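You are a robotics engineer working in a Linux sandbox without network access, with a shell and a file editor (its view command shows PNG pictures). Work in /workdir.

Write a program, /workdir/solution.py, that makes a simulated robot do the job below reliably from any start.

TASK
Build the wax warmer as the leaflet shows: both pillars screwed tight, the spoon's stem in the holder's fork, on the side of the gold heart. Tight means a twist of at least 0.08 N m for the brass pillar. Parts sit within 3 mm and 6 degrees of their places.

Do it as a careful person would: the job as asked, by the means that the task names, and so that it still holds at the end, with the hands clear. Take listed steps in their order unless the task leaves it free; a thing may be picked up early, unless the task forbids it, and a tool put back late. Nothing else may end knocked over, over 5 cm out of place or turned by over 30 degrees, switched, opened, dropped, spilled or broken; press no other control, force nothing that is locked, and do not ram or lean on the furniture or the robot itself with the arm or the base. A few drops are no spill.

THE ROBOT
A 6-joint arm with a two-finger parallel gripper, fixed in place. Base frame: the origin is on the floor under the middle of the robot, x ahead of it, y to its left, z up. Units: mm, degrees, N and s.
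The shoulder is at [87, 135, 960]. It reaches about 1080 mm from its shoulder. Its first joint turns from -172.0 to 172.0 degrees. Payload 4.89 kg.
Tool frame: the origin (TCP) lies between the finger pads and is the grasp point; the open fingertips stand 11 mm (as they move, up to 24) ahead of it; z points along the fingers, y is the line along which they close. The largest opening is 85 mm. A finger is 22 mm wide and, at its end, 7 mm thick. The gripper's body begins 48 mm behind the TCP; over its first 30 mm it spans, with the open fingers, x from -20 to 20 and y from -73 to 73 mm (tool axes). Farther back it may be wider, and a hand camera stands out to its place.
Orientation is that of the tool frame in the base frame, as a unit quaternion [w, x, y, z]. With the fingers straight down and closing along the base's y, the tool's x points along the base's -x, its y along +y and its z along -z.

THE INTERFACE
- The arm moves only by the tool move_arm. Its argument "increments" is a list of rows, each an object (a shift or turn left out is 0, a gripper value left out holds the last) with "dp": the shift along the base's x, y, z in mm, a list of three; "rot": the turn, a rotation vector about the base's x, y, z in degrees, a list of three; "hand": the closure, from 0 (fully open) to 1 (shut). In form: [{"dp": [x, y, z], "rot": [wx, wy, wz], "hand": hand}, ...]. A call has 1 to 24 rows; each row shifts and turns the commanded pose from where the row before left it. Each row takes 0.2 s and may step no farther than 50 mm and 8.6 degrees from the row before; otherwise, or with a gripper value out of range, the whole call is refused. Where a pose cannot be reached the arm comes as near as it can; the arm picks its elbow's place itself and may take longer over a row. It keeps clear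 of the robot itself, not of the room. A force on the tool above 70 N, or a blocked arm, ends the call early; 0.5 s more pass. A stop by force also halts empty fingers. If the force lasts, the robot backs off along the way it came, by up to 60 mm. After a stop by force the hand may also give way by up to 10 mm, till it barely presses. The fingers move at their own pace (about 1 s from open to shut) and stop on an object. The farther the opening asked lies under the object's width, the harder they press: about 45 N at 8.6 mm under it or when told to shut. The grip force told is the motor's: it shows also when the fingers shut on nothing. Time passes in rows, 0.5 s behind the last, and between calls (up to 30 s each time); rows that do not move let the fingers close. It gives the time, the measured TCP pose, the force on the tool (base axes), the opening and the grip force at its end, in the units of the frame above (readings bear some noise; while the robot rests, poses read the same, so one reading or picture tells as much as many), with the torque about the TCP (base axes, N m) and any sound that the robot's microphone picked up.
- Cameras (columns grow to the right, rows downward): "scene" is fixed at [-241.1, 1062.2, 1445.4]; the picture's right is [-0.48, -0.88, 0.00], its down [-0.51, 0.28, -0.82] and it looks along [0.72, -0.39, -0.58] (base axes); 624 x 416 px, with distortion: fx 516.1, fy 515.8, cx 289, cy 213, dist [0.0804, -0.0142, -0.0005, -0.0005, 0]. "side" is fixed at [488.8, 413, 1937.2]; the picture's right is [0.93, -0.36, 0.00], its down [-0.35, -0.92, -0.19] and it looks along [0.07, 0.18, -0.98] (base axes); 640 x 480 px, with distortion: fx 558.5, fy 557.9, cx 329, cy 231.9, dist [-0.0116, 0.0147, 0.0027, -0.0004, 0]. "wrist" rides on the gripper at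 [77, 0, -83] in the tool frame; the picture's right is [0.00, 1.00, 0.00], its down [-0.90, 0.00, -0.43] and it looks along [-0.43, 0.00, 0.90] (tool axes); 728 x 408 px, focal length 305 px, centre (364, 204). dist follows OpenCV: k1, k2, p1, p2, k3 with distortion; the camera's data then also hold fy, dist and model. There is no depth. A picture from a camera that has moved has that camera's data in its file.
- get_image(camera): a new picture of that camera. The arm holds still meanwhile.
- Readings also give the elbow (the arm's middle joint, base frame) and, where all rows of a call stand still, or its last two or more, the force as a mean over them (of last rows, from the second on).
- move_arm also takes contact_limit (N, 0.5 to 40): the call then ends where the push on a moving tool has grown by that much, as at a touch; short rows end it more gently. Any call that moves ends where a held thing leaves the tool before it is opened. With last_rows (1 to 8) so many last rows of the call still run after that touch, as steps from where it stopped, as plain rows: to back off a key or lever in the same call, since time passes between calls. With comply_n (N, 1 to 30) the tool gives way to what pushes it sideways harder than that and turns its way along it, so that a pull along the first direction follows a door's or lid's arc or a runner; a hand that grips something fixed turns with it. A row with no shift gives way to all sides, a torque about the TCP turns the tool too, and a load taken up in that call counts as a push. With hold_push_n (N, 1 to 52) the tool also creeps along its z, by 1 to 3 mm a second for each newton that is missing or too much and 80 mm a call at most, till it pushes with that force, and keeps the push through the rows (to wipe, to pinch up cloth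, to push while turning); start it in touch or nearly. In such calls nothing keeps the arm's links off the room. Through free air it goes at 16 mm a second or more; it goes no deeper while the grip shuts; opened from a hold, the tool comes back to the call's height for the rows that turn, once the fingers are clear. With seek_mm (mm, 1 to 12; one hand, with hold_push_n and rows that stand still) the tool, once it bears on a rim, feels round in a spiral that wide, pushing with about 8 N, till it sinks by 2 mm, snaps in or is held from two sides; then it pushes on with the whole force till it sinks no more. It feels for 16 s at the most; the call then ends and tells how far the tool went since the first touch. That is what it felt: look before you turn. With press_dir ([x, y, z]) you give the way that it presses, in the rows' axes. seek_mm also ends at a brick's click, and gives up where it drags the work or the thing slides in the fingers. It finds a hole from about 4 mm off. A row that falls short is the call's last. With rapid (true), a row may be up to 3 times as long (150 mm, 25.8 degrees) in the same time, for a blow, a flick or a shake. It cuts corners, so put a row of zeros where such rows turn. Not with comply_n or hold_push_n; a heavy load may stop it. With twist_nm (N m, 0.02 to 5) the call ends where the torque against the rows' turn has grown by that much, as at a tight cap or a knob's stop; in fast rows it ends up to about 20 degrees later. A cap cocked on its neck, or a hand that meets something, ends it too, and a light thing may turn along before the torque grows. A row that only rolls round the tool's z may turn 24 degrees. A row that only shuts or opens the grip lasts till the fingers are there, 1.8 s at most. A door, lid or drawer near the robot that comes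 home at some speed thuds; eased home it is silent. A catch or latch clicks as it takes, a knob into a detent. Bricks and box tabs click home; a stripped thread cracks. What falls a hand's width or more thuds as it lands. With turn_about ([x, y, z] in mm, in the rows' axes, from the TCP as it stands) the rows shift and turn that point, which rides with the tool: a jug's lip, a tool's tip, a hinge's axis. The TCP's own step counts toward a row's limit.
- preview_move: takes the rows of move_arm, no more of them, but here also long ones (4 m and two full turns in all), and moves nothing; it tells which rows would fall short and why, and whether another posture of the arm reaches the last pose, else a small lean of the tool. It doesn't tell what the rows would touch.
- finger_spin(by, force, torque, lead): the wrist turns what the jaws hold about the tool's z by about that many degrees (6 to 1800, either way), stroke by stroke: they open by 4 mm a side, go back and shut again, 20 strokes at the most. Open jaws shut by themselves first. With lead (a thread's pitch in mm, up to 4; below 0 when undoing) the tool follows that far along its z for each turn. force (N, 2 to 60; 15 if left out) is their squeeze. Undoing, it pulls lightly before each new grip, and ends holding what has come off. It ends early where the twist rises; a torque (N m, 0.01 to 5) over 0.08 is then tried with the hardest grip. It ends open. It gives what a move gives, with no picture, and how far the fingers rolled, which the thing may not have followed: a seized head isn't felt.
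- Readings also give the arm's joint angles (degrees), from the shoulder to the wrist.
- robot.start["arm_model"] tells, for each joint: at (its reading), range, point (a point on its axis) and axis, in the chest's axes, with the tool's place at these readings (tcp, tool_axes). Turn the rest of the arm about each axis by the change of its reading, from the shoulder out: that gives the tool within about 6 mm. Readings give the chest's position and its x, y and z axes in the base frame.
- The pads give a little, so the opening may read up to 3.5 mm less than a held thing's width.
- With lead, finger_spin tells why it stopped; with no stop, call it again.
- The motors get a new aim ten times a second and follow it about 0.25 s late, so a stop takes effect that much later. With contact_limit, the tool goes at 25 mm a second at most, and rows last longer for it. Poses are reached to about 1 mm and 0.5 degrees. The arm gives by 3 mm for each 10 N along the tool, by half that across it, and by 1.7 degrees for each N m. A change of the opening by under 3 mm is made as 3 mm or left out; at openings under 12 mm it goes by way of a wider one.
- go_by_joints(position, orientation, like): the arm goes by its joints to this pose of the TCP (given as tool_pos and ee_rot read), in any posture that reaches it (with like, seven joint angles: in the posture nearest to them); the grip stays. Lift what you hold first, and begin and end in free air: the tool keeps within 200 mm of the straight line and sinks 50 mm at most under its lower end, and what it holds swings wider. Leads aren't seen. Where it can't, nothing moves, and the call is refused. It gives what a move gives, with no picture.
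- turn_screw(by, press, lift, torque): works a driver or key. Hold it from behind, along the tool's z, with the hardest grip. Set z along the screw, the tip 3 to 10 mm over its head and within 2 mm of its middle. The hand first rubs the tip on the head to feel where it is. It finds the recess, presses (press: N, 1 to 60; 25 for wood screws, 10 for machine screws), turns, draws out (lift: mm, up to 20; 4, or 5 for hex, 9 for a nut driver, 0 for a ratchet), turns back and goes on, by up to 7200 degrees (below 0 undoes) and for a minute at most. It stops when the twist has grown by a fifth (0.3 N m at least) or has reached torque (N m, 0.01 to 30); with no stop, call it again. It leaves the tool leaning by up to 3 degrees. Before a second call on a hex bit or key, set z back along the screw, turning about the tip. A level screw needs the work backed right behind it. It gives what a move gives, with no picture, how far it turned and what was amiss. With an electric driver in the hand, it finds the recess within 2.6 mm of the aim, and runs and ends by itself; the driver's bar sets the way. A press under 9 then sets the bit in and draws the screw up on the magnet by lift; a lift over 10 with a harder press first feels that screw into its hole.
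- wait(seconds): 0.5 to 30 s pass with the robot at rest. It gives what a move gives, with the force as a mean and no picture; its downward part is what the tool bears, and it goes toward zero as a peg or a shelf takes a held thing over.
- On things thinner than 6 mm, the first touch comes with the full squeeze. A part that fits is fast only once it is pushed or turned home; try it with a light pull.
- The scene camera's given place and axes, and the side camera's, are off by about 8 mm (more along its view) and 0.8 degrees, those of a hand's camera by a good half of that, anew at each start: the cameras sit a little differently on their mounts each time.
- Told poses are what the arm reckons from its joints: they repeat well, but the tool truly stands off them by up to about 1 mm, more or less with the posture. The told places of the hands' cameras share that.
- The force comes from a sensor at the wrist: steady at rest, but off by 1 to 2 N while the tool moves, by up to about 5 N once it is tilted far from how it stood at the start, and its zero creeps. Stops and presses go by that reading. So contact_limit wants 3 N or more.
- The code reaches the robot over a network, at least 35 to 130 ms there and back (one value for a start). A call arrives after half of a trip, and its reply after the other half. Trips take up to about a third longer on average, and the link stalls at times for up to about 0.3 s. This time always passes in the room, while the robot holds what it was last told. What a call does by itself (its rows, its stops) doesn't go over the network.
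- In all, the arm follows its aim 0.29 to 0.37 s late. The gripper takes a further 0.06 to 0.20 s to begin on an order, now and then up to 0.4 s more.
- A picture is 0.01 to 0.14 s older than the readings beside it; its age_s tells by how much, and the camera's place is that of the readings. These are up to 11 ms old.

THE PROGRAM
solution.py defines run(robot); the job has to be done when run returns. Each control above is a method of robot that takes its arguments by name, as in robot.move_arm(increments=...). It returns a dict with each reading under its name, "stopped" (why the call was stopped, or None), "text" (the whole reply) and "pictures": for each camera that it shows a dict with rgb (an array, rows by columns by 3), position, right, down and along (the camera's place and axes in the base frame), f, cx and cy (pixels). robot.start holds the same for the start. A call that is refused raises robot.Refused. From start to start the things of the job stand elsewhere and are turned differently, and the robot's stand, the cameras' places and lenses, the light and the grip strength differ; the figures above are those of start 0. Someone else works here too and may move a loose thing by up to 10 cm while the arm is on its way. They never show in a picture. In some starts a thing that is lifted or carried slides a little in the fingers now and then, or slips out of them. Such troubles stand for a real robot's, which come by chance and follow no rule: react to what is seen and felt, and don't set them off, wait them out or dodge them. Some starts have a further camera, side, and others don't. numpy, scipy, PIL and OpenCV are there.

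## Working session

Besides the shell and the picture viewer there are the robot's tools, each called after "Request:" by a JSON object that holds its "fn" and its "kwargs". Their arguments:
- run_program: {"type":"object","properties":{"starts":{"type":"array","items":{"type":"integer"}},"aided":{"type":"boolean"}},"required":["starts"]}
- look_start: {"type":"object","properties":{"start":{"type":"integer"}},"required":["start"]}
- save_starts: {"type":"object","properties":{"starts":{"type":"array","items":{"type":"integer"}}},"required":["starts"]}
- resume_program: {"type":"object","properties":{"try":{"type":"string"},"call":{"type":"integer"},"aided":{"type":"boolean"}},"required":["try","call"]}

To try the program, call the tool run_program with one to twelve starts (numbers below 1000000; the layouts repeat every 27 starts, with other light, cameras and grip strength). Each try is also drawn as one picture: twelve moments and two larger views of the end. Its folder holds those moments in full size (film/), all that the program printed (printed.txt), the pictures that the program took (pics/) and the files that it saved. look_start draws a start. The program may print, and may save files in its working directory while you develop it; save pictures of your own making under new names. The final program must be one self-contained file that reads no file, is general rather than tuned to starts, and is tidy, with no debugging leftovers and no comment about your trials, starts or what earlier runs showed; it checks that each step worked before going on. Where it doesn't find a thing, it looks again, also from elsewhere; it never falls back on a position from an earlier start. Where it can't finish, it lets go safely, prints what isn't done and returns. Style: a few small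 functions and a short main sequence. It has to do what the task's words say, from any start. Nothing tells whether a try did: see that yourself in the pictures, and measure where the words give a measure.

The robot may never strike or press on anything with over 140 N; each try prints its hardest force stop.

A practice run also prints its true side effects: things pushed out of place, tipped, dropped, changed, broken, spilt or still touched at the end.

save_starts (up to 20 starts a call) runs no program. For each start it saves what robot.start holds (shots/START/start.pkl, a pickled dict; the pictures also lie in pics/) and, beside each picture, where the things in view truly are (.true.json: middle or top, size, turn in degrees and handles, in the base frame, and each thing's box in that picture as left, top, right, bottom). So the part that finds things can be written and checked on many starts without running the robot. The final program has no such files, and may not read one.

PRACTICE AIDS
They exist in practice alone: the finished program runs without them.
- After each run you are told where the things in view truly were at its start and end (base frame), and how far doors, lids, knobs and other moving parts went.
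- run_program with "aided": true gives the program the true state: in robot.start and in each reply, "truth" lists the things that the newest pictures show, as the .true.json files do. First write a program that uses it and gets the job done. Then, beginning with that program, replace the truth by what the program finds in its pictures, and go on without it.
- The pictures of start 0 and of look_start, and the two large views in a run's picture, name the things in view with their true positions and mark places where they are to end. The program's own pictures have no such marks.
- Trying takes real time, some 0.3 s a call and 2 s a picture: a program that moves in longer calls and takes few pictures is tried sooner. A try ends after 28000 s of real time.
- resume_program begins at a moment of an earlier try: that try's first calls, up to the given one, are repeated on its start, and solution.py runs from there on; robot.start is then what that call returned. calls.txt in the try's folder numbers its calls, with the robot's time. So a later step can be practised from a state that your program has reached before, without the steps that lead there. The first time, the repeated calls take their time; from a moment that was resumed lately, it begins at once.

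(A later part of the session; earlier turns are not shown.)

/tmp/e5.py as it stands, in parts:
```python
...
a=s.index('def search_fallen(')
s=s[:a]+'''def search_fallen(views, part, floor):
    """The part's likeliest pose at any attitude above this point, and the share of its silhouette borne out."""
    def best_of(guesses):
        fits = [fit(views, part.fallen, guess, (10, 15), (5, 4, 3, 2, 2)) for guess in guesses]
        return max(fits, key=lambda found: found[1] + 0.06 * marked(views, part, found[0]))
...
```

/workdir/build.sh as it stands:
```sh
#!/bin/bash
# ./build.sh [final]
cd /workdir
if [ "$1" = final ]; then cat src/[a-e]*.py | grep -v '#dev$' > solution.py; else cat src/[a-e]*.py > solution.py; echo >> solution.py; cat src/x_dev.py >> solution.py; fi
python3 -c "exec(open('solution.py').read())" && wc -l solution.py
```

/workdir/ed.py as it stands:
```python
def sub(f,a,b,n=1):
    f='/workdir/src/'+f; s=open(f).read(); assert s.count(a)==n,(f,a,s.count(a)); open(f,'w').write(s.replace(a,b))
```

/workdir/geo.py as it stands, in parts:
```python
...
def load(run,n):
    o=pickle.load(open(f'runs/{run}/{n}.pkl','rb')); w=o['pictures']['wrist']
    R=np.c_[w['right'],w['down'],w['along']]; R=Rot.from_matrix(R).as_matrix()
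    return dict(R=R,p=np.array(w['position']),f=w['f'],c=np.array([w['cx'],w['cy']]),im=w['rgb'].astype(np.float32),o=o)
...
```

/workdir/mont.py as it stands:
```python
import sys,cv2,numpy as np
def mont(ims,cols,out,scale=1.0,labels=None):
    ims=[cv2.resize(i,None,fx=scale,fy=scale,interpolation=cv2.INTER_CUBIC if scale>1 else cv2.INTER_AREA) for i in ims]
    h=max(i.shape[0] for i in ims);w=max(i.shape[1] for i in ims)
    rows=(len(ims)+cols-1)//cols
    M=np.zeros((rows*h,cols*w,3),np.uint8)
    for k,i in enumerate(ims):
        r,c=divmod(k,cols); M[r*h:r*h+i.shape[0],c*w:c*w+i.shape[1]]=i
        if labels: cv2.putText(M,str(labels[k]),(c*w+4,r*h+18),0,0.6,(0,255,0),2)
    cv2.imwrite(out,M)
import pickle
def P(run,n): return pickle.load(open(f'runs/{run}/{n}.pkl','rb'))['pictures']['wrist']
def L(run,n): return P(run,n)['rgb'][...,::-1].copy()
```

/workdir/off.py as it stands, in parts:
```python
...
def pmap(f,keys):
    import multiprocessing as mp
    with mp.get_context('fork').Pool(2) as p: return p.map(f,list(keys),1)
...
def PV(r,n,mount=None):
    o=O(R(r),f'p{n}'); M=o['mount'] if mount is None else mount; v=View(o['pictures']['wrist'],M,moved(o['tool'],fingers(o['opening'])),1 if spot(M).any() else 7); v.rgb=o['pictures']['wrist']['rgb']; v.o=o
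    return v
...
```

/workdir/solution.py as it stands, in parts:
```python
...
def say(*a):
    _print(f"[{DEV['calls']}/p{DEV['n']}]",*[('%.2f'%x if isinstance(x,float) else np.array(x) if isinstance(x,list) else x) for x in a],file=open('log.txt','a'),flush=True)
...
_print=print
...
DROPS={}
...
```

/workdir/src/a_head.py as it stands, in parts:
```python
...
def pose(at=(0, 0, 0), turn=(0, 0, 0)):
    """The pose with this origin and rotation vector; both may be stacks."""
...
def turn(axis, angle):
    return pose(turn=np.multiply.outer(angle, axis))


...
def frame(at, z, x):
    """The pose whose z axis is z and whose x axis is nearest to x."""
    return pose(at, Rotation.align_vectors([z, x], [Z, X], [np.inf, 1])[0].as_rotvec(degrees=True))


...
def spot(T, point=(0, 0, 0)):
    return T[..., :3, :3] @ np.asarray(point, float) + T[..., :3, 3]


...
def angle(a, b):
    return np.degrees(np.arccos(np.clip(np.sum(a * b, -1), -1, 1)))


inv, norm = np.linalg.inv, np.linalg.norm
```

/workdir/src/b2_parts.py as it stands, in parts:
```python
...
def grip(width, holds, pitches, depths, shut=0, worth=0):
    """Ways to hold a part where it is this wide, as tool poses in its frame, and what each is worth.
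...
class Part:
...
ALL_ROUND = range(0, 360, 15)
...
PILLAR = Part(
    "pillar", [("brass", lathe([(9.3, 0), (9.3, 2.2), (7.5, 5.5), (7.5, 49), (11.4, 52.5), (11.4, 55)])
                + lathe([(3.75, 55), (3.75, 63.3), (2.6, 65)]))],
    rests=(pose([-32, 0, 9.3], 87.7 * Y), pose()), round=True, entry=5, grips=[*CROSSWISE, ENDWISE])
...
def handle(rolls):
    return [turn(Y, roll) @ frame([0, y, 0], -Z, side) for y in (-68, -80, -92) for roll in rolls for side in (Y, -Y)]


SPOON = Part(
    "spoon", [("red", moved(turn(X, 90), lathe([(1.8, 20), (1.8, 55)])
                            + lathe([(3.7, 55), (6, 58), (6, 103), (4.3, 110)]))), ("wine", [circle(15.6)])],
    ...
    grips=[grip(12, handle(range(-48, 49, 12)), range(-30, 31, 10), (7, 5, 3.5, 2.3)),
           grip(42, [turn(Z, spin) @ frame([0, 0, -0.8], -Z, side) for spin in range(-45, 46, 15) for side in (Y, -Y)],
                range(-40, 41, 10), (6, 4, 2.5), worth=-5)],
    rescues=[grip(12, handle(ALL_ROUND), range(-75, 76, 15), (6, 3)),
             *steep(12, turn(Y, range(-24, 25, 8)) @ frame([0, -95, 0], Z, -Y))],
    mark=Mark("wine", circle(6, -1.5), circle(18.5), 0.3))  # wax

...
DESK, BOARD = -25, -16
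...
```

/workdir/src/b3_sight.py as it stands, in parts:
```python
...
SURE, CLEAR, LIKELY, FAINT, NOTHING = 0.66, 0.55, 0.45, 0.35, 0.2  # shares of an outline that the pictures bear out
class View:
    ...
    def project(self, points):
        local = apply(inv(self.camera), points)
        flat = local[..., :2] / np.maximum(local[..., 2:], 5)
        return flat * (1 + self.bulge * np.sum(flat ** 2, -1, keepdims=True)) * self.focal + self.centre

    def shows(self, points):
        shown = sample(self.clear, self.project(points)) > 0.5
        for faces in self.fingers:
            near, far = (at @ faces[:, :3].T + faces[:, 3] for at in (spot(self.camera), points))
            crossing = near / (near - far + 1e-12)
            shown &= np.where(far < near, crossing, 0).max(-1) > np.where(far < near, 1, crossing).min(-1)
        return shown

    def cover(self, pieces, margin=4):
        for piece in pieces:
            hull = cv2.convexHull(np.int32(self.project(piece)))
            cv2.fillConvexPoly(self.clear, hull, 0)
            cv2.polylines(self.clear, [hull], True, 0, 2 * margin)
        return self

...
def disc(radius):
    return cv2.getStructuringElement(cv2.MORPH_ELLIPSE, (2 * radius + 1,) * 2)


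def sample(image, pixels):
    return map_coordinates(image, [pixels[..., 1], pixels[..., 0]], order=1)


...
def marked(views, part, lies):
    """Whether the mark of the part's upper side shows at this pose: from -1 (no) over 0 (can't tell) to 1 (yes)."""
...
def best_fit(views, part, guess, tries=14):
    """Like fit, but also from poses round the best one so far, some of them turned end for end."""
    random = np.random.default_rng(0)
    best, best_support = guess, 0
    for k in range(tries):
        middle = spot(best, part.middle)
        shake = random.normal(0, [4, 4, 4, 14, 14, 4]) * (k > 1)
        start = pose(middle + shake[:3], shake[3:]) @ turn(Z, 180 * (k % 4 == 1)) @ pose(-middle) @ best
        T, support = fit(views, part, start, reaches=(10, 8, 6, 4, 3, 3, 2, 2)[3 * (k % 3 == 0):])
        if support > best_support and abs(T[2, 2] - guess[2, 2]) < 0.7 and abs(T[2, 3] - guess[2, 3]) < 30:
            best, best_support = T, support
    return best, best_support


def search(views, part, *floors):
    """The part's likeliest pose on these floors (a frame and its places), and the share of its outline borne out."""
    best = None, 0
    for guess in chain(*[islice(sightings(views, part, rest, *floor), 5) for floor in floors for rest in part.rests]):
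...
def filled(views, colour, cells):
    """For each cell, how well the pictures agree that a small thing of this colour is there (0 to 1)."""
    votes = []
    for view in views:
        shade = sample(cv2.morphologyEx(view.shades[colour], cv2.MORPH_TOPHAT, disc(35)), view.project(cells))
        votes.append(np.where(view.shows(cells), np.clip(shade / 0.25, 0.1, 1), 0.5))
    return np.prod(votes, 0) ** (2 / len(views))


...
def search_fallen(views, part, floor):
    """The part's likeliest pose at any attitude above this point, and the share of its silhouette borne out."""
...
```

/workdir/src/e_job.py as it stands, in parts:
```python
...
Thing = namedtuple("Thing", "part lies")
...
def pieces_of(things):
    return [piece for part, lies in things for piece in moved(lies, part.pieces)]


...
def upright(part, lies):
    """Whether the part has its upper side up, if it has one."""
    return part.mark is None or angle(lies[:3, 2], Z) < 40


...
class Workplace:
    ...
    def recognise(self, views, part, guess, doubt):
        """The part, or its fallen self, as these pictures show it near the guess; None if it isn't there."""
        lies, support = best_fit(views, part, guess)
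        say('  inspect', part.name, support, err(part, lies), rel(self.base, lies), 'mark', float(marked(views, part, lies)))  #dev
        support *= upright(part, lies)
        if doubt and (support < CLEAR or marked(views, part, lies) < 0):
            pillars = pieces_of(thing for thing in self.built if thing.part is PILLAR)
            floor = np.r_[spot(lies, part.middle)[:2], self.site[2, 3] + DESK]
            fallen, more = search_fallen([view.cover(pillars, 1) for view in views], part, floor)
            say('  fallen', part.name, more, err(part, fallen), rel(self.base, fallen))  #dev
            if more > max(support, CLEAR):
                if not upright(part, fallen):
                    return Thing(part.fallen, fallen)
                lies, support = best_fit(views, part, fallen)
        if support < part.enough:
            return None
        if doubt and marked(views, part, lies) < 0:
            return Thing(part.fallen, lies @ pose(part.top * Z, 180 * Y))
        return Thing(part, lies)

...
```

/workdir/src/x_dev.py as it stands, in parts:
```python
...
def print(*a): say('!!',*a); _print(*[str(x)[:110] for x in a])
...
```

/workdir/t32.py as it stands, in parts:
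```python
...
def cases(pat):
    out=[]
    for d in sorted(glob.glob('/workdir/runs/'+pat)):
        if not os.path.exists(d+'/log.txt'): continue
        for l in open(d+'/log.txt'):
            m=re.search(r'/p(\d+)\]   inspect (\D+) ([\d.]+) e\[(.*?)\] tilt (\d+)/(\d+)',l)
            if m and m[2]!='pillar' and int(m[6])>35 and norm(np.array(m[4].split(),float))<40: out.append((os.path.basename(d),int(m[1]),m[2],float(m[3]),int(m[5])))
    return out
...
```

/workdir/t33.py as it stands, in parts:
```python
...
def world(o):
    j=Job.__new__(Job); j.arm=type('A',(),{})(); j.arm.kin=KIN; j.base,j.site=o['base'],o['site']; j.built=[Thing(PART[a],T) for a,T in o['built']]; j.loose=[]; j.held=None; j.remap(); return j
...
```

```bash
cd /workdir && cat src/x_dev.py flip_test.txt; echo ------; cat t33.py; echo -----; cat t32.py; echo ----; cat off.py; cat ed.py; cat ln.sh; cat sm.py
```

```text
import pickle, sys
np.set_printoptions(precision=2,suppress=True,linewidth=250)
DEV={'n':0,'truth':{},'job':None,'calls':0}
def say(*a):
    _print(f"[{DEV['calls']}/p{DEV['n']}]",*[('%.2f'%x if isinstance(x,float) else np.array(x) if isinstance(x,list) else x) for x in a],file=open('log.txt','a'),flush=True)
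def brief(o):
    return ' | '.join(l for l in o['text'].split('\n') if not l.startswith(('chest','elbow','joints allow','ee_rot','joint angles','tool_pos','mean force','wrist_torque','time')))[:330].replace('the force on the tool changed by as much as was asked; the commanded pose now lies on the row\'s line, as far along as the tool got','CONTACT')
def rel(A,B,world=False):
    D=inv(A)@B
    if world: return 'd%s r%s'%((spot(B)-spot(A)).round(1),turn_of(B@inv(A)).round(1))
    return 'd%s r%s'%(spot(D).round(1),turn_of(D).round(1))
def err(part,T):
    if T is None: return 'none'
    c=[t for t in DEV['truth'].values() if part.name in t['name'] and (part is not SPOON or 'holder' not in t['name'])]
    if not c: return 'at%s'%spot(T,part.middle).round(0)
    t=min(c,key=lambda t:norm(spot(T,part.middle)-t['centre'])+1e-3*(DEV['n']-t['n'])+5*(t['n']!=DEV['n']))
    return 'e%s tilt %.0f/%.0f'%((spot(T,part.middle)-t['centre']).round(1),angle(T[:3,2],Z),t['tilt'])
class spy:
    def __init__(s,r): s.r=r; s.start=r.start; s.Refused=r.Refused
    def __getattr__(s,name):
        def f(**k):
            o=getattr(s.r,name)(**k); DEV['calls']+=1
            if name=='get_image':
                DEV['n']+=1
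                for t in o.get('truth',[]): t['n']=DEV['n']; DEV['truth'][t['name'],tuple(t['centre'])]=t
                j=sys._getframe(1).f_locals.get('self')
                if j is not None:
                    d=dict(o,tool=j.arm.tool,opening=j.arm.opening,mount=j.mount,base=j.base,site=j.site,held=j.held and (j.held.part.name,j.held.lies),
                       built=[(p.name,T) for p,T in j.built],loose=[(p.name,T) for p,T in j.loose],who=[sys._getframe(i).f_code.co_name for i in (2,3)])
                    pickle.dump(d,open(f"p{DEV['n']}.pkl",'wb'))
            elif name=='finger_spin': pass
            elif any(k.startswith(('sound','heard')) for k in o): say('   SOUND',brief(o))
            return o
        return f
_print=print
def print(*a): say('!!',*a); _print(*[str(x)[:110] for x in a])
def summary(): _print('calls',DEV['calls'],'pics',DEV['n'])

DROPS={}
def meddle(job,plan):
    part=job.held.part
    if DROPS.get(part.name,0)<=0 or (part.mark and not part.rescues): return
    DROPS[part.name]-=1; rng=np.random.default_rng(int(job.arm.reply['time']*100)); go=job.arm.go
    def cut(*goals,**k):
        n=max(1,int(len(goals)*rng.uniform(.1,1.05))); say('  DROP',part.name,n,len(goals),spot(inv(job.base)@goals[min(n,len(goals))-1]@job.held.lies).round())
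        rows=[];last=job.arm.aim
        for i,g in enumerate(goals[:n+1]):
            c=int(np.ceil(max(norm(spot(g)-spot(last))/20,norm(turn_of(g@inv(last)))/8.3,1)))
            rows+=[dict(dp=((spot(g)-spot(last))/c).tolist(),rot=(turn_of(g@inv(last))/c).tolist(),**({'hand':float(max(0,1-(job.arm.opening+8)/85))} if i>=n-1 else {}))]*c; last=g
        for f in range(0,len(rows),24): job.arm.note(job.robot.move_arm(increments=rows[f:f+24]))
        job.held=None; raise Trouble('dropped on purpose')
    job.arm.go=cut
    try: job.travel(raised(plan.goal@plan.grasp,part.entry+14))
    finally: job.arm.go=go


ATTEMPTS=22; DROPS.update({'holder':4,'spoon':3})
_install=Job.install
def install(job,part,place):
    if part is LIGHT:
        for attempt in range(1+int(job.base[0,3])%2):
            try:
                found,lies=job.find(part,None,0,True)
                job.rescue(part.fallen,lies@pose(part.top*Z,180*Y),[])
            except Trouble as t:
                print('setup',part.name,t)
                with suppress(Trouble): job.free_hand()
        find=job.find
        def once(*a): job.find=find; raise Trouble('test')
        job.find=once
    _install(job,part,place)
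Job.install=install
def print(*a): say('!!',*a); 'built' in a[0] and _print(*a); 'Not done' in a[0] and _print(*a)
------
from t32 import *
def world(o):
    j=Job.__new__(Job); j.arm=type('A',(),{})(); j.arm.kin=KIN; j.base,j.site=o['base'],o['site']; j.built=[Thing(PART[a],T) for a,T in o['built']]; j.loose=[]; j.held=None; j.remap(); return j
KIN=Kinematics(pickle.load(open(sorted(glob.glob('shots/*/start.pkl'))[0],'rb')))
off.err=off.rel=lambda *a:''
def case(k):
    r,n,name,s0,t0=k
    views=[PV(r,i) for i in (n-2,n-1,n)]; o=views[-1].o; part=PART[name]; j=world(o)
    tr=[t for v in views for t in v.o['truth'] if name in t['name'] and (name!='spoon' or 'holder' not in t['name'])]
    if not tr: return '-'
    tr=tr[-1]
    l=[l for l in open(R(r)+'/log.txt') if f'/p{n}]   inspect' in l][0]; m=re.search(r'd\[(.*?)\] r\[(.*?)\]',l)
    g=o['base']@pose(np.array(m[1].split(),float),np.array(m[2].split(),float))
    t=time.time(); th=j.recognise(views,part,g,True)
    if not th: return '%s %d %s NONE true tilt %d'%(r,n,name,tr['tilt'])
    T=tidied(*th); p=j.room.plan(th.part,T,raised(T,100),[]) if th.part is not part else None
    return '%s %d %s %s e%s tilt %.0f/%d z%s %.0fs'%(r,n,name,'FALLEN' if p else 'ord',(spot(T,part.middle)-tr['centre']).round(1),angle(T[:3,2],Z),tr['tilt'],T[:2,2].round(1),time.time()-t)+(
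        '' if not p else ' noplan' if p.grasp is None else ' w %.0f width %g lean %.0f alpha %.0f'%(p.worth,p.grip.width,angle((T@p.grasp)[:3,2],-Z),angle(p.grasp[:3,2],-Z)))
if __name__=='__main__':
    from collections import Counter
    c=Counter(); D=[]
    for k in cases('02[2-7]_start*'):
        c[k[0],k[2]]+=1
        if c[k[0],k[2]]<=(4 if k[2]=='tea light' else 2): D.append(k)
    for l in pmap(case,D): print(l)
-----
from off import *
import off
off.say=lambda *a:None
def cases(pat):
    out=[]
    for d in sorted(glob.glob('/workdir/runs/'+pat)):
        if not os.path.exists(d+'/log.txt'): continue
        for l in open(d+'/log.txt'):
            m=re.search(r'/p(\d+)\]   inspect (\D+) ([\d.]+) e\[(.*?)\] tilt (\d+)/(\d+)',l)
            if m and m[2]!='pillar' and int(m[6])>35 and norm(np.array(m[4].split(),float))<40: out.append((os.path.basename(d),int(m[1]),m[2],float(m[3]),int(m[5])))
    return out
def case(k):
    r,n,name,s0,t0=k
    views=[PV(r,i) for i in (n-2,n-1,n)]; o=views[-1].o; part=PART[name].fallen
    built=[Thing(PART[a],T) for a,T in o['built']]
    tr=[t for v in views for t in v.o['truth'] if name in t['name'] and (name!='spoon' or 'holder' not in t['name'])]
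    if not tr: return '-'
    tr=tr[-1]
    room=Room(None,o['site'],moved(o['site'],STANDS+BACKDROP+BASE.pieces)+pieces_of(built))
    views=[v.cover(pieces_of([b for b in built if b.part is not LIGHT]),1) for v in views]
    near=np.array(tr['centre'])+[15,-15,0]; near[2]=o['site'][2,3]
    cells=near+np.moveaxis(np.mgrid[-120:120:3,-120:120:3,-27:120:3],0,-1)
    t=time.time(); T,s=search_fallen(views,part,cells,room.sunk(cells[...,None,:].reshape(-1,1,3),1).reshape(cells.shape[:3])<0)
    return '%s %d %s ord %.2f t%d | solid %.2f e%s tilt %.0f/%d z%s mark %d  %.1fs'%(r,n,name,s0,t0,s,(spot(T,part.middle)-tr['centre']).round(1),angle(T[:3,2],Z),tr['tilt'],T[:2,2].round(1),marked(views,part,T),time.time()-t)
if __name__=='__main__':
    C=cases('02[2-7]_start*'); print(len(C))
    from collections import Counter
    c=Counter(); D=[]
    for k in C:
        c[k[0],k[2]]+=1
        if c[k[0],k[2]]<=4: D.append(k)
    for l in pmap(case,D): print(l)
----
"""offline harness"""
import glob,pickle,sys,time,os
os.environ['OMP_NUM_THREADS']='1';os.environ['OPENBLAS_NUM_THREADS']='1'
for f in sorted(glob.glob('/workdir/src/[a-e]*.py')): exec(compile(open(f).read(),f,'exec'))
from mont import mont
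cv2.setNumThreads(1)
np.set_printoptions(precision=2,suppress=True,linewidth=190)
RUNS={int(r.split('start')[1]):r for r in sorted(glob.glob('runs/01[123]_start*'),key=lambda r:int(r.split('start')[1]))}
NOM=frame([77,0,-84],[-0.431,0,0.902],Y)
def O(r,n): return pickle.load(open(f'{r}/{n}.pkl','rb'))
def V(r,n,mount=pose()):
    o=O(r,n); v=View(o['pictures']['wrist'],mount); v.rgb=o['pictures']['wrist']['rgb']; v.o=o
    v.cover(moved(o['tool'],fingers(o['opening'])),4 if mount[0,3] else 22); return v
def truth(r,name):
    s={}
    for n in('survey0','survey1','survey2'):
        for t in O(r,n)['truth']:
            if t['name'].endswith(name): s[tuple(np.round(t['centre']))]=t
    return list(s.values())
def draw(v,items,S=3,pad=12,crop=True):
    im=v.rgb[...,::-1].copy(); im[v.clear<.5]=im[v.clear<.5]//2+np.uint8([70,0,0]); A=[]
    im=cv2.resize(im,None,fx=S,fy=S,interpolation=cv2.INTER_CUBIC)
    for part,T in items:
        for c,p in part.looks:
            W,P,_=v.outline(moved(T,p)); P=P[v.shows(W)]; A.append(P)
            for u in P:
                x,y=np.round((u+.5)*S-.5).astype(int); im[y:y+1+(S>2),x:x+1+(S>2)]=(255,255,0)
    A=np.concatenate(A)
    if not crop or not len(A): return im
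    lo=np.maximum((A.min(0)-pad)*S,0).astype(int); hi=((A.max(0)+pad)*S).astype(int)
    return im[lo[1]:hi[1],lo[0]:hi[0]]
def pmap(f,keys):
    import multiprocessing as mp
    with mp.get_context('fork').Pool(2) as p: return p.map(f,list(keys),1)
def say(*a): print(*a)

PART={p.name:p for p in(SPOON,HOLDER,LIGHT,PILLAR,BASE)}
def R(n): return f'/workdir/runs/{n}' if 'start' in n else sorted(glob.glob(f'/workdir/runs/{n}*'))[0]
def PV(r,n,mount=None):
    o=O(R(r),f'p{n}'); M=o['mount'] if mount is None else mount; v=View(o['pictures']['wrist'],M,moved(o['tool'],fingers(o['opening'])),1 if spot(M).any() else 7); v.rgb=o['pictures']['wrist']['rgb']; v.o=o
    return v
def show(r,n,S=1,crop=False,base=True,extra=()):
    v=PV(r,n); o=v.o; it=[(BASE,o['base'])]*base+[(PART[a],T) for a,T in o['built']+o['loose']]+list(extra)
    if o['held']: it.append((PART[o['held'][0]],o['tool']@o['held'][1]))
    return draw(v,it,S,crop=crop)
import re
def inspections(pat='02[0-2]_start*'):
    out=[]
    for d in sorted(glob.glob('/workdir/runs/'+pat)):
        if not os.path.exists(d+'/log.txt'): continue
        for l in open(d+'/log.txt'):
            m=re.search(r'/p(\d+)\]   inspect (\D+) ([\d.]+) e\[(.*?)\] tilt (\d+)/(\d+) d\[(.*?)\] r\[(.*?)\]',l)
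            if m and float(m[3])>PART[m[2]].enough: out.append((os.path.basename(d),int(m[1]),m[2],float(m[3]),int(m[6]),np.array(m[7].split(),float),np.array(m[8].split(),float)))
    return out
def inspected(k):
    r,n,name,s,tilt,d,rv=k; views=[PV(r,i) for i in(n-2,n-1,n)]
    return views,PART[name],fit(views,PART[name],views[0].o['base']@pose(d,rv),reaches=(3,2,2))[0]
def sub(f,a,b,n=1):
    f='/workdir/src/'+f; s=open(f).read(); assert s.count(a)==n,(f,a,s.count(a)); open(f,'w').write(s.replace(a,b))
python3 sm.py $1 $2 "${3:-inspect|fallen|!!|plan|laid|DROP}" | sed -E 's/ r\[[^]]*\]//; s/grasp.*//; s/opening: //; s/stopped in row.*//; s/^\[[0-9]+\///; s/ +/ /g' | cut -c1-100 | awk '/inspect/{printf "\n%s",$0;next}{sub(/^p[0-9]+\]/,"");printf " |%s",$0}' | cut -c1-210; echo
"""summary of a run's logs"""
import sys,glob,re,numpy as np
def short(l): return re.sub(r'force: [^|]*\||finger_force: [^|]*\|?|; the commanded pose.*|tool x.*|stopped in row \d+: ','',l.rstrip())[:175]
for d in sorted(glob.glob(f'/workdir/runs/{sys.argv[1]}_start*'),key=lambda d:int(d.split('start')[1])):
    L=open(d+'/log.txt').readlines(); s=d.split('start')[1]
    if len(sys.argv)>2:
        if s in sys.argv[2].split(','):
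            for l in L:
                if re.search(sys.argv[3] if len(sys.argv)>3 else 'inspect|plan|in hand|lowered|pressed|sought|laid|!!|halt|SOUND',l): print(short(l))
        continue
    att=[l.split('] ')[1].strip() for l in L if re.search(r'\] (tea light|pillar|holder|spoon) \d+$',l)]
    n=[a for a,b in zip(att,att[1:]+[' 0']) if b.endswith(' 0')]
    f=lambda pat:[float(m.group(1)) for l in L if (m:=re.search(pat,l))]
    ins=[q for q in f(r'inspect \D+ ([\d.]+) ')]
    print(s,'rounds',''.join(a.split()[-1] for a in n),'| min insp %.2f'%min([q for q in ins if q>.45]+[1]),'rej',[q for q in ins if q<=.45],'| last look %.2f'%min(f(r'last look ([\d.]+)')+[1]),'| hand %.2f'%min(f(r'in hand ([\d.]+)')+[1]),'| survey %.2f'%min(f(r'survey \D+ ([\d.]+) ')+[1]),'| base %.2f'%min(f(r'base in survey ([\d.]+)')+[1]),'| seeks',sum('sought' in l for l in L),'staged',sum('laid' in l for l in L),'minplan %.0f'%min(f(r'plan (-?[\d.]+)')+[99]))
```

```bash
cd /workdir && for s in 2 10 20; do echo == $s; awk '/\] spoon 0$/{f=1} f' runs/028_start$s/log.txt | grep -E 'inspect|fallen|!!|plan|laid|DROP|survey spoon' | cut -c1-170 | head -24; done
```

```text
== 2
[938/p183]   survey spoon 0.95 e[-0.2  0.1  0.8] tilt 1/0
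[950/p186]   inspect spoon 0.92 e[-0.3  0.   1.2] tilt 0/0 d[267.3  55.8   2.2] r[-0.2 -0.2  0.1] mark 1.00
[950/p186]   plan 29.46 tilt 0.28 0.00 open 23 grasp [ -0.   -80.    17.25] tool x [ 0. -1. -0.]
[959/p187]   DROP spoon 1 10 [232.  55.  40.]
[960/p187] !! The spoon: dropped on purpose.
[976/p190]   inspect spoon 0.18 e[-231.4  155.4   57.5] tilt 22/0 d[-5.7  1.7 57.1] r[ -2.6 -22.   -4.2] mark 0.30
[976/p190]   fallen spoon 0.34 e[-188.8  169.3   43.2] tilt 111/0 d[  0.4 -21.2  79.4] r[109.8 -17.8   5.5]
[996/p195]   survey spoon 0.92 e[0.5 0.1 0. ] tilt 1/0
[1008/p198]   inspect spoon 0.87 e[ 0.1 -0.1  0.9] tilt 0/0 d[267.7  56.7   2. ] r[-0.2 -0.4 -2.7] mark 1.00
[1008/p198]   plan 29.26 tilt 0.43 0.00 open 23 grasp [ -0.   -68.    17.25] tool x [ 0. -1. -0.]
[1017/p199]   DROP spoon 8 10 [-0. -0. 97.]
[1018/p199] !! The spoon: dropped on purpose.
[1034/p202]   inspect spoon 0.17 e[-35.3   2.9  20.6] tilt 27/58 d[-4.4 -3.7 62.9] r[  0.7 -27.   -5.5] mark 0.25
[1034/p202]   fallen spoon 0.35 e[ 61.6  56.8 -87. ] tilt 112/58 d[ 23.4  37.1 -10.7] r[112.3  12.2  22.5]
[1054/p207]   survey spoon 0.74 e[ 2.2 -3.1  2.5] tilt 54/58
[1066/p210]   inspect spoon 0.77 e[ 0.3 -0.5  1.4] tilt 58/58 d[28.4 -2.8 76.5] r[55.1 17.8 -0.7] mark 1.00
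[1066/p210]   fallen spoon 0.37 e[27.2 31.3  1.7] tilt 108/58 d[29.  -4.1 76.8] r[105.1  53.6  65.9]
[1066/p210] !! The spoon: it is nowhere to be seen.
[1082/p213]   inspect spoon 0.18 e[-35.3   2.8  19.1] tilt 29/58 d[-4.8 -3.9 62.5] r[  2.1 -29.1  -5.6] mark 0.26
[1082/p213]   fallen spoon 0.19 e[19.6 37.5 -4.1] tilt 65/58 d[15.4 40.7 -2.7] r[-51.5  41.5 -30.1]
[1102/p218]   survey spoon 0.42 e[  4.4 -16.9  30.4] tilt 29/58
[1114/p221]   inspect spoon 0.78 e[ 0.3 -0.7  1.7] tilt 58/58 d[28.5 -2.9 76.8] r[55.2 17.8 -0.7] mark 1.00
[1114/p221]   fallen spoon 0.26 e[22.  31.1  0.5] tilt 69/58 d[19.2 -0.2 80.2] r[  42.4  -74.5 -116.8]
[1114/p221] !! The spoon: it is nowhere to be seen.
== 10
[961/p180]   survey spoon 0.93 e[ 1.4 -0.1  0.6] tilt 1/1
[973/p183]   inspect spoon 0.93 e[ 0.9 -0.   1.2] tilt 1/1 d[325.9   5.2 -10.2] r[ -0.9  -0.  -35.7] mark 1.00
[973/p183]   plan 28.82 tilt 0.93 0.00 open 23 grasp [ -0.   -68.    19.25] tool x [ 0. -1. -0.]
[983/p184] !! The spoon: it slipped or caught as it was lifted.
[999/p187]   inspect spoon 0.21 e[-214.6  210.6   65.9] tilt 4/1 d[ 0.1  0.6 57.8] r[ 3.5  1.3 -9.9] mark 0.42
[999/p187]   fallen spoon 0.27 e[-171.2  227.7   50.8] tilt 105/1 d[  0.1 -17.4  75.9] r[105.5  -5.8  21.6]
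[1019/p192]   survey spoon 0.90 e[ 2.  -0.2  0.5] tilt 1/1
[1031/p195]   inspect spoon 0.93 e[ 1.4 -0.3  1.4] tilt 1/1 d[320.6  -2.8 -10. ] r[ -1.2  -0.4 -36.4] mark 1.00
[1031/p195]   plan 29.46 tilt 1.24 0.00 open 23 grasp [ -0.   -80.    17.25] tool x [ 0. -1. -0.]
[1040/p196]   DROP spoon 1 10 [281.   5.  29.]
[1041/p196] !! The spoon: dropped on purpose.
[1057/p199]   inspect spoon 0.18 e[-204.8  205.7   71.1] tilt 2/1 d[-0.1  0.  59. ] r[-1.8  1.  -4.5] mark 0.41
[1057/p199]   fallen spoon 0.29 e[-162.1  224.4   53.5] tilt 111/1 d[  3.6 -19.1  78.4] r[109.7 -18.4  -2.7]
[1077/p204]   survey spoon 0.89 e[ 1.4 -0.2  0.4] tilt 2/1
[1089/p207]   inspect spoon 0.92 e[ 1.6 -0.7  1.2] tilt 1/1 d[315.5  -8.5 -10.2] r[ -0.9   0.3 -37.8] mark 1.00
[1089/p207]   plan 28.53 tilt 9.10 10.00 open 23 grasp [ -0.   -71.34  18.96] tool x [ 0.   -0.98 -0.17]
[1098/p208]   DROP spoon 8 10 [  0.   0. 100.]
[1099/p208] !! The spoon: dropped on purpose.
[1115/p211]   inspect spoon 0.22 e[-15.8   5.   18. ] tilt 2/52 d[-0.3 -1.  59.7] r[ 2.  -1.  16.4] mark 0.65
[1115/p211]   fallen spoon 0.32 e[38.  33.9  2.6] tilt 105/52 d[35.5 -7.  77.3] r[108.2 -11.8 -40.4]
[1135/p216]   survey spoon 0.83 e[  0.4  13.2 -40. ] tilt 44/52
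[1147/p219]   inspect spoon 0.25 e[ -7.5  19.9 -39.9] tilt 35/52 d[ 9.   7.6 24.5] r[34.   7.1  1.1] mark 0.10
[1147/p219]   fallen spoon 0.22 e[ 33.   50.9 -17.2] tilt 78/52 d[ 29.8  42.4 -18.2] r[-35.5  74.8 -59.5]
[1147/p219] !! The spoon: it is nowhere to be seen.
== 20
[518/p104]   survey spoon 0.88 e[-1.1 -1.4 -0.8] tilt 12/12
[530/p107]   inspect spoon 0.92 e[-1.5 -1.1  0. ] tilt 12/12 d[299.3   3.1  -1.4] r[13.  -0.2 81.7] mark 1.00
[530/p107]   plan 30.03 tilt 11.88 0.00 open 23 grasp [ -0.   -68.    17.25] tool x [ 0. -1. -0.]
[539/p108]   DROP spoon 5 13 [142.  40.  60.]
[540/p108] !! The spoon: dropped on purpose.
[556/p111]   inspect spoon 0.18 e[-178.9  109.6   59.9] tilt 2/4 d[-0.2  0.7 56.4] r[ 2.2  0.2 -9.7] mark 0.40
[556/p111]   fallen spoon 0.27 e[-132.6  123.7   42.1] tilt 78/4 d[28.  17.9 -5.7] r[-71.9 -30.4  -3.3]
[576/p116]   survey spoon 0.80 e[-0.7 -0.9  0.6] tilt 4/4
[588/p119]   inspect spoon 0.88 e[-0.5 -0.7  0.2] tilt 4/4 d[162.5  33.7  -1.9] r[ 3.7  1.7 50.1] mark 1.00
[588/p119]   plan 25.20 tilt 4.00 0.00 open 23 grasp [ -0.   -92.    19.25] tool x [ 0. -1. -0.]
[597/p120]   DROP spoon 6 9 [19. 14. 94.]
[598/p120] !! The spoon: dropped on purpose.
[614/p123]   inspect spoon 0.18 e[-57.6  14.9  -0.5] tilt 15/2 d[-2.8 -0.6 60. ] r[ -2.8 -14.5 -10.2] mark 0.32
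[614/p123]   fallen spoon 0.25 e[  3.7  46.  -26.5] tilt 57/2 d[39.3 30.9 64.8] r[ 12.5 -61.4 -83.3]
[634/p128]   survey spoon 0.84 e[-1.   0.2  1.5] tilt 4/2
[646/p131]   inspect spoon 0.82 e[-0.4  0.1  0.8] tilt 3/2 d[39.5 29.9 61.6] r[-1.2 -2.8  1.8] mark 1.00
[646/p131]   plan 29.09 tilt 9.33 12.00 open 23 grasp [  3.59 -80.    16.87] tool x [-0.  1. -0.]
[657/p132]   DROP spoon 1 2 [20. 16. 90.]
[658/p132] !! The spoon: dropped on purpose.
[674/p135]   inspect spoon 0.17 e[-58.4  16.5  -2.8] tilt 1/2 d[-0.7 -0.9 57.9] r[ -1.3   0.7 -14. ] mark 0.47
[674/p135]   fallen spoon 0.38 e[-13.4  -9.3 -11.7] tilt 89/60 d[-1.1 -3.4 62.6] r[  86.8  -76.4 -116. ]
[694/p140]   survey spoon 0.42 e[-248.4 -157.9   -4.7] tilt 52/13
[706/p143]   inspect spoon 0.26 e[-182.  -239.1  -25.2] tilt 82/4 d[ 280.6 -283.5  -39.9] r[-63.7 -59.8 -63.5] mark 0.00
[706/p143]   fallen spoon 0.27 e[-173.3  -92.8  145. ] tilt 158/13 d[ 260.2 -152.3  127.5] r[  43.7 -152.6   11.6]
```

```bash
cd /workdir && cat > t38.py <<'EOF'
from off import *
ims=[]
for r,n in (('028_start2',210),('028_start10',211),('028_start20',135)):
    for i in (n-2,n-1,n):
        v=PV(r,i); c=v.project(spot(v.o['base'],[0,0,55])[None])[0].astype(int)
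        im=v.rgb[...,::-1]; x0=np.clip(c[0]-170,0,728-340); y0=np.clip(c[1]-170,0,408-340)
        sh=v.shades['red']; th=cv2.morphologyEx(sh,cv2.MORPH_TOPHAT,disc(35))
        g=cv2.cvtColor(np.uint8(np.clip(th/0.5,0,1)*255),cv2.COLOR_GRAY2BGR)
        ims.append(np.vstack([im[y0:y0+340,x0:x0+340],g[y0:y0+340,x0:x0+340]]))
cv2.imwrite('v/a.png',np.hstack(ims[:5])); cv2.imwrite('v/b.png',np.hstack(ims[5:]))
EOF
python3 t38.py
```

```text
(no output)
```

View /workdir/v/a.png

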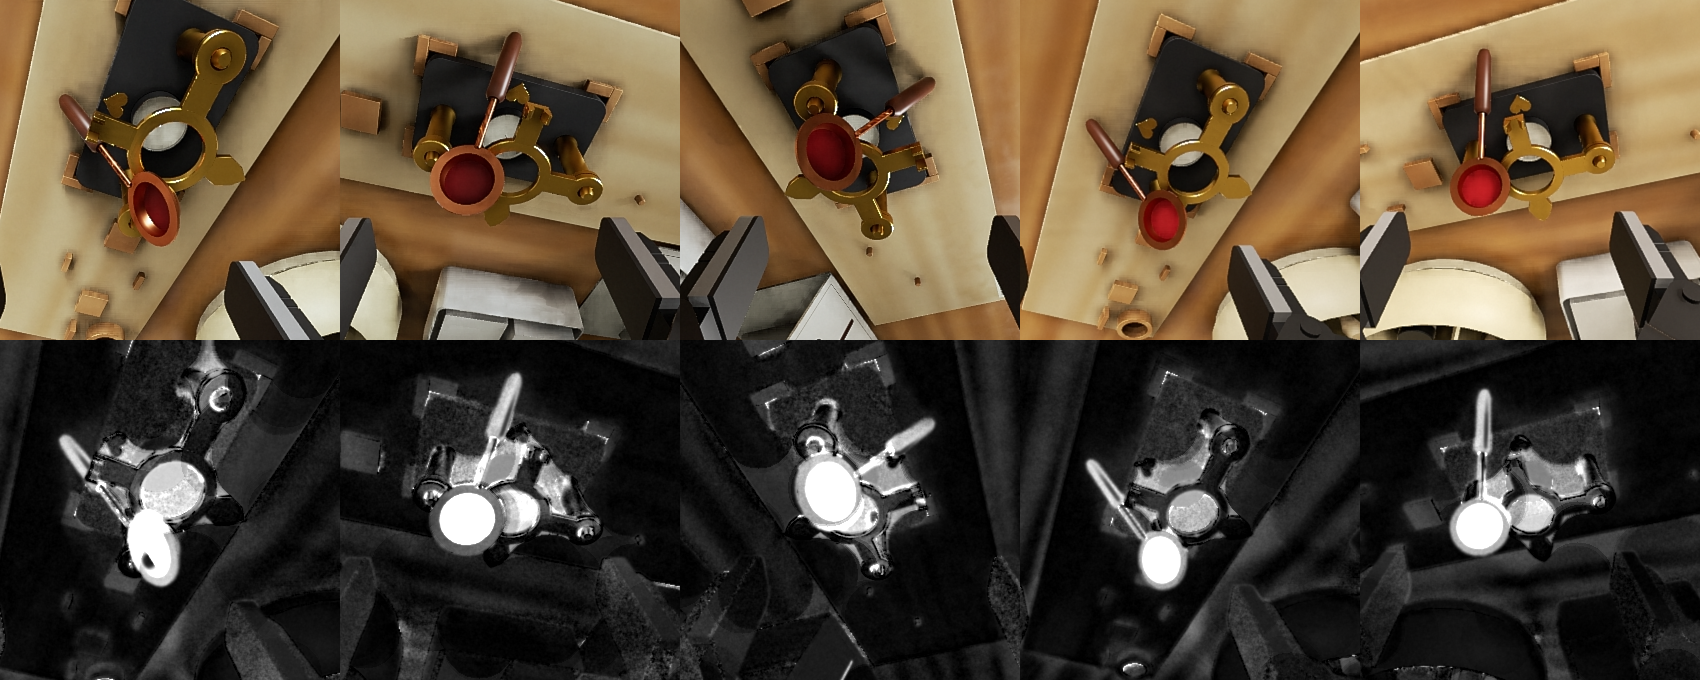

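```bash
cd /workdir && cat > t39.py <<'EOF'
from t33 import *
import sys
Q=float(sys.argv[1]); K=float(sys.argv[2]) if len(sys.argv)>2 else .25
def filled(views, colour, cells):
    votes = []
    for view in views:
        shade=view.shades[colour]
        shade=np.maximum(shade,np.percentile(shade,Q))
        shade = sample(cv2.morphologyEx(shade, cv2.MORPH_TOPHAT, disc(35)), view.project(cells))
        votes.append(np.where(view.shows(cells), np.clip(shade / K, 0.1, 1), 0.5))
    return np.prod(votes, 0) ** (2 / len(views))
off.filled=filled
def one(k):
    r,n,name,s0,t0=k
    views=[PV(r,i) for i in (n-2,n-1,n)]; o=views[-1].o; part=PART[name]; j=world(o)
    tr=[t for v in views for t in v.o['truth'] if name in t['name'] and (name!='spoon' or 'holder' not in t['name'])]
    if not tr: return '-'
    tr=tr[-1]
    l=[l for l in open(R(r)+'/log.txt') if f'/p{n}]   inspect' in l][0]; m=re.search(r'd\[(.*?)\] r\[(.*?)\]',l)
    g=o['base']@pose(np.array(m[1].split(),float),np.array(m[2].split(),float))
    pillars = pieces_of(thing for thing in j.built if thing.part is PILLAR)
    floor = np.r_[spot(g, part.middle)[:2], j.site[2, 3] + DESK]
    T,s=search_fallen([v.cover(pillars,1) for v in views],part,floor)
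    e=norm(spot(T,part.middle)-tr['centre'])
    return '%s %d %-9s %.2f e%4.1f tilt %3.0f/%3d %s'%(r[:3]+r[9:],n,name,s,e,angle(T[:3,2],Z),tr['tilt'],'' if e<5 and abs(angle(T[:3,2],Z)-tr['tilt'])<8 and s>.55 else 'BAD')
from collections import Counter
c=Counter(); D=[]
for k in cases('02[2-8]_start*'):
    c[k[0],k[2]]+=1
    if c[k[0],k[2]]<=(1 if k[2]=='tea light' else 3): D.append(k)
D+=[('028_start20',135,'spoon',0,0),('028_start20',123,'spoon',0,0)]
out=pmap(one,D); pickle.dump(out,open('/tmp/t39_%s.pkl'%sys.argv[1],'wb')); print(Q,len(out),sum('BAD' in l for l in out))
EOF
(time python3 t39.py 0; python3 t39.py 20; python3 t39.py 50) 2>&1 | grep -v '^$\|user\|sys'; python3 - <<'EOF'
import pickle
A=[pickle.load(open('/tmp/t39_%s.pkl'%q,'rb')) for q in ('0','20','50')]
for a,b,c in zip(*A):
    if 'BAD' in a+b+c: print(a,'|',b.split(None,2)[2][9:],'|',c.split(None,2)[2][9:])
EOF
```

```text
0.0 59 24
real	2m8.941s
20.0 59 16
50.0 59 20
0225 46 tea light 0.55 e 6.3 tilt 130/154 BAD |  0.53 e 6.3 tilt 131/154 BAD |  0.86 e 0.8 tilt  25/154 BAD
0225 232 holder    0.25 e34.5 tilt 113/  0 BAD |  0.24 e28.1 tilt 113/  0 BAD |  0.29 e25.7 tilt 110/  0 BAD
0225 242 holder    0.35 e38.4 tilt  67/  0 BAD |  0.18 e33.7 tilt  76/  0 BAD |  0.21 e29.2 tilt  27/  0 BAD
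0247 87 tea light 0.97 e 1.3 tilt  25/154 BAD |  0.58 e 5.4 tilt 133/154 BAD |  0.98 e 1.3 tilt  25/154 BAD
02512 38 holder    0.61 e 8.6 tilt   1/175 BAD |  0.61 e 8.6 tilt   1/175 BAD |  0.59 e 8.5 tilt   1/175 BAD
0252 38 holder    0.65 e 8.9 tilt   3/175 BAD |  0.65 e 8.9 tilt   3/175 BAD |  0.65 e 8.9 tilt   3/175 BAD
0257 29 holder    0.64 e 8.4 tilt   4/175 BAD |  0.64 e 8.4 tilt   4/175 BAD |  0.64 e 8.3 tilt   4/175 BAD
02611 53 tea light 0.89 e 1.6 tilt  90/ 90  |  0.89 e 1.6 tilt  90/ 90  |  0.39 e46.7 tilt 108/ 90 BAD
0264 177 holder    0.63 e 9.2 tilt   4/175 BAD |  0.64 e 9.2 tilt   4/175 BAD |  0.63 e 9.1 tilt   4/175 BAD
0264 185 holder    0.63 e 9.2 tilt   4/175 BAD |  0.63 e 9.2 tilt   4/175 BAD |  0.63 e 9.2 tilt   4/175 BAD
0267 108 holder    0.63 e 8.0 tilt   5/175 BAD |  0.61 e 8.1 tilt   6/175 BAD |  0.63 e 8.1 tilt   5/175 BAD
0267 116 holder    0.64 e 8.5 tilt   6/175 BAD |  0.64 e 8.5 tilt   6/175 BAD |  0.64 e 8.5 tilt   6/175 BAD
02810 211 spoon     0.34 e51.7 tilt  63/ 52 BAD |  0.71 e 1.4 tilt  55/ 52  |  0.72 e 1.4 tilt  54/ 52 
02810 241 spoon     0.30 e29.9 tilt  84/ 52 BAD |  0.66 e 2.1 tilt  52/ 52  |  0.68 e 2.0 tilt  52/ 52 
02810 244 spoon     0.31 e53.4 tilt  78/ 52 BAD |  0.69 e 1.2 tilt  57/ 52  |  0.72 e 1.6 tilt  54/ 52 
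0282 120 holder    0.63 e 8.7 tilt   6/175 BAD |  0.63 e 8.7 tilt   6/175 BAD |  0.64 e 8.7 tilt   6/175 BAD
0282 210 spoon     0.35 e38.0 tilt  66/ 58 BAD |  0.67 e 1.8 tilt  59/ 58  |  0.67 e 1.7 tilt  59/ 58 
0282 221 spoon     0.38 e39.4 tilt  71/ 58 BAD |  0.66 e 3.1 tilt  66/ 58 BAD |  0.37 e29.9 tilt  87/ 58 BAD
0282 224 spoon     0.29 e38.9 tilt  76/ 58 BAD |  0.60 e 4.7 tilt  55/ 58  |  0.60 e 4.2 tilt  55/ 58 
02820 29 tea light 0.93 e 1.4 tilt  88/ 90  |  0.92 e 1.3 tilt  89/ 90  |  0.38 e43.9 tilt 111/ 90 BAD
02820 154 spoon     0.26 e33.6 tilt  79/ 60 BAD |  0.39 e 9.4 tilt  75/ 60 BAD |  0.41 e14.2 tilt  58/ 60 BAD
02820 187 spoon     0.23 e42.0 tilt 101/ 60 BAD |  0.57 e 2.1 tilt  60/ 60  |  0.40 e 1.9 tilt 102/ 60 BAD
02820 198 spoon     0.23 e33.8 tilt  96/ 60 BAD |  0.55 e 2.8 tilt  60/ 60 BAD |  0.56 e 0.4 tilt  61/ 60 
02825 29 tea light 0.82 e 6.4 tilt 153/180 BAD |  0.84 e 0.8 tilt   3/180 BAD |  0.85 e 6.2 tilt 152/180 BAD
02820 135 spoon     0.39 e19.9 tilt  86/ 60 BAD |  0.63 e 1.5 tilt  60/ 60  |  0.42 e 5.8 tilt  64/ 60 BAD
02820 123 spoon     0.26 e53.3 tilt  68/  2 BAD |  0.77 e 1.0 tilt   3/  2  |  0.77 e 7.7 tilt 177/  2 BAD
```

```bash
cd /workdir && cp -r src src_028 && python3 - <<'EOF'
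from ed import sub
sub('b3_sight.py','''        shade = sample(cv2.morphologyEx(view.shades[colour], cv2.MORPH_TOPHAT, disc(35)), view.project(cells))
''','''        shade = np.maximum(view.shades[colour], np.percentile(view.shades[colour], 20))
        shade = sample(cv2.morphologyEx(shade, cv2.MORPH_TOPHAT, disc(35)), view.project(cells))
''')
sub('b3_sight.py','''    return best




def filled''','''    return best


def filled''')
sub('e_job.py','''        support *= upright(part, lies)
''','''        if not upright(part, lies):
            if support > SURE and marked(views, part, lies) > 0:
                return Thing(part.fallen, lies)
            support = 0
''')
EOF
tail -c 50 src/b3_sight.py | od -c | tail -3; tail -c 20 src/b2_parts.py | od -c; cat > t40.py <<'EOF'
from t33 import *
D=[('028_start2',n,'spoon',0,0) for n in (202,210,213,221,224)]+[('028_start10',n,'spoon',0,0) for n in (211,219,241,244)]+[('028_start20',n,'spoon',0,0) for n in (135,154,187,198)]
for l in pmap(case,D): print(l)
EOF
python3 t40.py
```

```text
0000040   a   n   g   e   (   0   ,       3   6   0   ,       3   0   )
0000060   )  \n
0000062
0000000   ,       5   0   0   )   ,       (   0   ,       1   5   0   )
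0000020   )   )  \n  \n
0000024
028_start2 202 spoon FALLEN e[ 0.  -0.4  1.6] tilt 59/58 z[-0.4 -0.8] 5s noplan
028_start2 210 spoon FALLEN e[ 0.3 -0.5  1.4] tilt 58/58 z[-0.4 -0.7] 1s w -2 width 12 lean 50 alpha 21
028_start2 213 spoon FALLEN e[-0.6 -2.   1.7] tilt 65/58 z[-0.2 -0.9] 5s w 4 width 12 lean 51 alpha 15
028_start2 221 spoon FALLEN e[ 0.3 -0.7  1.7] tilt 58/58 z[-0.4 -0.7] 1s w -2 width 12 lean 50 alpha 21
028_start2 224 spoon FALLEN e[-1.4 -2.3  2.2] tilt 67/58 z[-0.2 -0.9] 5s w -2 width 12 lean 54 alpha 15
028_start10 211 spoon FALLEN e[0.1 0.2 1.6] tilt 59/52 z[-0.3 -0.8] 5s w 20 width 12 lean 23 alpha 45
028_start10 219 spoon FALLEN e[1.2 0.5 2. ] tilt 52/52 z[-0.6 -0.5] 5s w 20 width 12 lean 26 alpha 33
028_start10 241 spoon FALLEN e[1.2 0.6 1.7] tilt 52/52 z[-0.6 -0.5] 5s w 20 width 12 lean 26 alpha 33
028_start10 244 spoon FALLEN e[ 1.  -0.3  1.1] tilt 55/52 z[-0.5 -0.6] 5s w 20 width 12 lean 23 alpha 47
028_start20 135 spoon FALLEN e[-1.1 -0.3  0.8] tilt 60/60 z[0.7 0.5] 5s w 23 width 12 lean 1 alpha 61
028_start20 154 spoon NONE true tilt 60
028_start20 187 spoon FALLEN e[-0.9 -0.7  2. ] tilt 60/60 z[0.8 0.4] 5s w 23 width 12 lean 1 alpha 61
028_start20 198 spoon NONE true tilt 60
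```

```bash
cd /workdir && python3 - <<'EOF'
from ed import sub
sub('b2_parts.py','''    rescues=[grip(12, handle(ALL_ROUND), range(-75, 76, 15), (6, 3)),
''','''    rescues=[grip(12, handle(ALL_ROUND), range(-75, 76, 15), (6, 3)),
             grip(42, BOWL, range(-75, 76, 15), (8, 5), worth=-10),
''')
sub('b2_parts.py','''           grip(42, [turn(Z, spin) @ frame([0, 0, -0.8], -Z, side) for spin in range(-45, 46, 15) for side in (Y, -Y)],
                range(-40, 41, 10), (6, 4, 2.5), worth=-5)],
''','''           grip(42, BOWL, range(-40, 41, 10), (6, 4, 2.5), worth=-5)],
''')
sub('b2_parts.py','''SPOON = Part(
''','''BOWL = [turn(Z, spin) @ frame([0, 0, -0.8], -Z, side) for spin in range(-45, 46, 15) for side in (Y, -Y)]
SPOON = Part(
''')
EOF
printf '\n\n' >> src/b3_sight.py; for f in src/[a-e]*.py; do tail -c 3 $f | od -c | head -1; done; python3 t40.py
```

```text
0000000  \n  \n  \n
0000000  \n  \n  \n
0000000   )  \n  \n
0000000  \n  \n  \n
0000000  \n  \n  \n
0000000  \n  \n  \n
0000000   e   v  \n
028_start2 202 spoon FALLEN e[ 0.  -0.4  1.6] tilt 59/58 z[-0.4 -0.8] 6s w 17 width 42 lean 16 alpha 45
028_start2 210 spoon FALLEN e[ 0.3 -0.5  1.4] tilt 58/58 z[-0.4 -0.7] 1s w 17 width 42 lean 16 alpha 45
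028_start2 213 spoon FALLEN e[-0.6 -2.   1.7] tilt 65/58 z[-0.2 -0.9] 5s w 16 width 42 lean 20 alpha 45
028_start2 221 spoon FALLEN e[ 0.3 -0.7  1.7] tilt 58/58 z[-0.4 -0.7] 1s w 17 width 42 lean 16 alpha 45
028_start2 224 spoon FALLEN e[-1.4 -2.3  2.2] tilt 67/58 z[-0.2 -0.9] 5s w 16 width 42 lean 8 alpha 60
028_start10 211 spoon FALLEN e[0.1 0.2 1.6] tilt 59/52 z[-0.3 -0.8] 5s w 20 width 12 lean 23 alpha 45
028_start10 219 spoon FALLEN e[1.2 0.5 2. ] tilt 52/52 z[-0.6 -0.5] 5s w 20 width 12 lean 26 alpha 33
028_start10 241 spoon FALLEN e[1.2 0.6 1.7] tilt 52/52 z[-0.6 -0.5] 5s w 20 width 12 lean 26 alpha 33
028_start10 244 spoon FALLEN e[ 1.  -0.3  1.1] tilt 55/52 z[-0.5 -0.6] 5s w 20 width 12 lean 23 alpha 47
028_start20 135 spoon FALLEN e[-1.1 -0.3  0.8] tilt 60/60 z[0.7 0.5] 5s w 23 width 12 lean 1 alpha 61
028_start20 154 spoon NONE true tilt 60
028_start20 187 spoon FALLEN e[-0.9 -0.7  2. ] tilt 60/60 z[0.8 0.4] 6s w 23 width 12 lean 1 alpha 61
028_start20 198 spoon NONE true tilt 60
```

```bash
cd /workdir && ./build.sh && cat >> solution.py <<'EOF'

ATTEMPTS=22; DROPS.update({'spoon':4})
def print(*a): say('!!',*a); 'built' in a[0] and _print(*a); 'Not done' in a[0] and _print(*a)
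EOF
sed -i 's/rng.uniform(.1,1.05)/rng.uniform(.65,1.0)/' solution.py
```

```text
1143 solution.py
```

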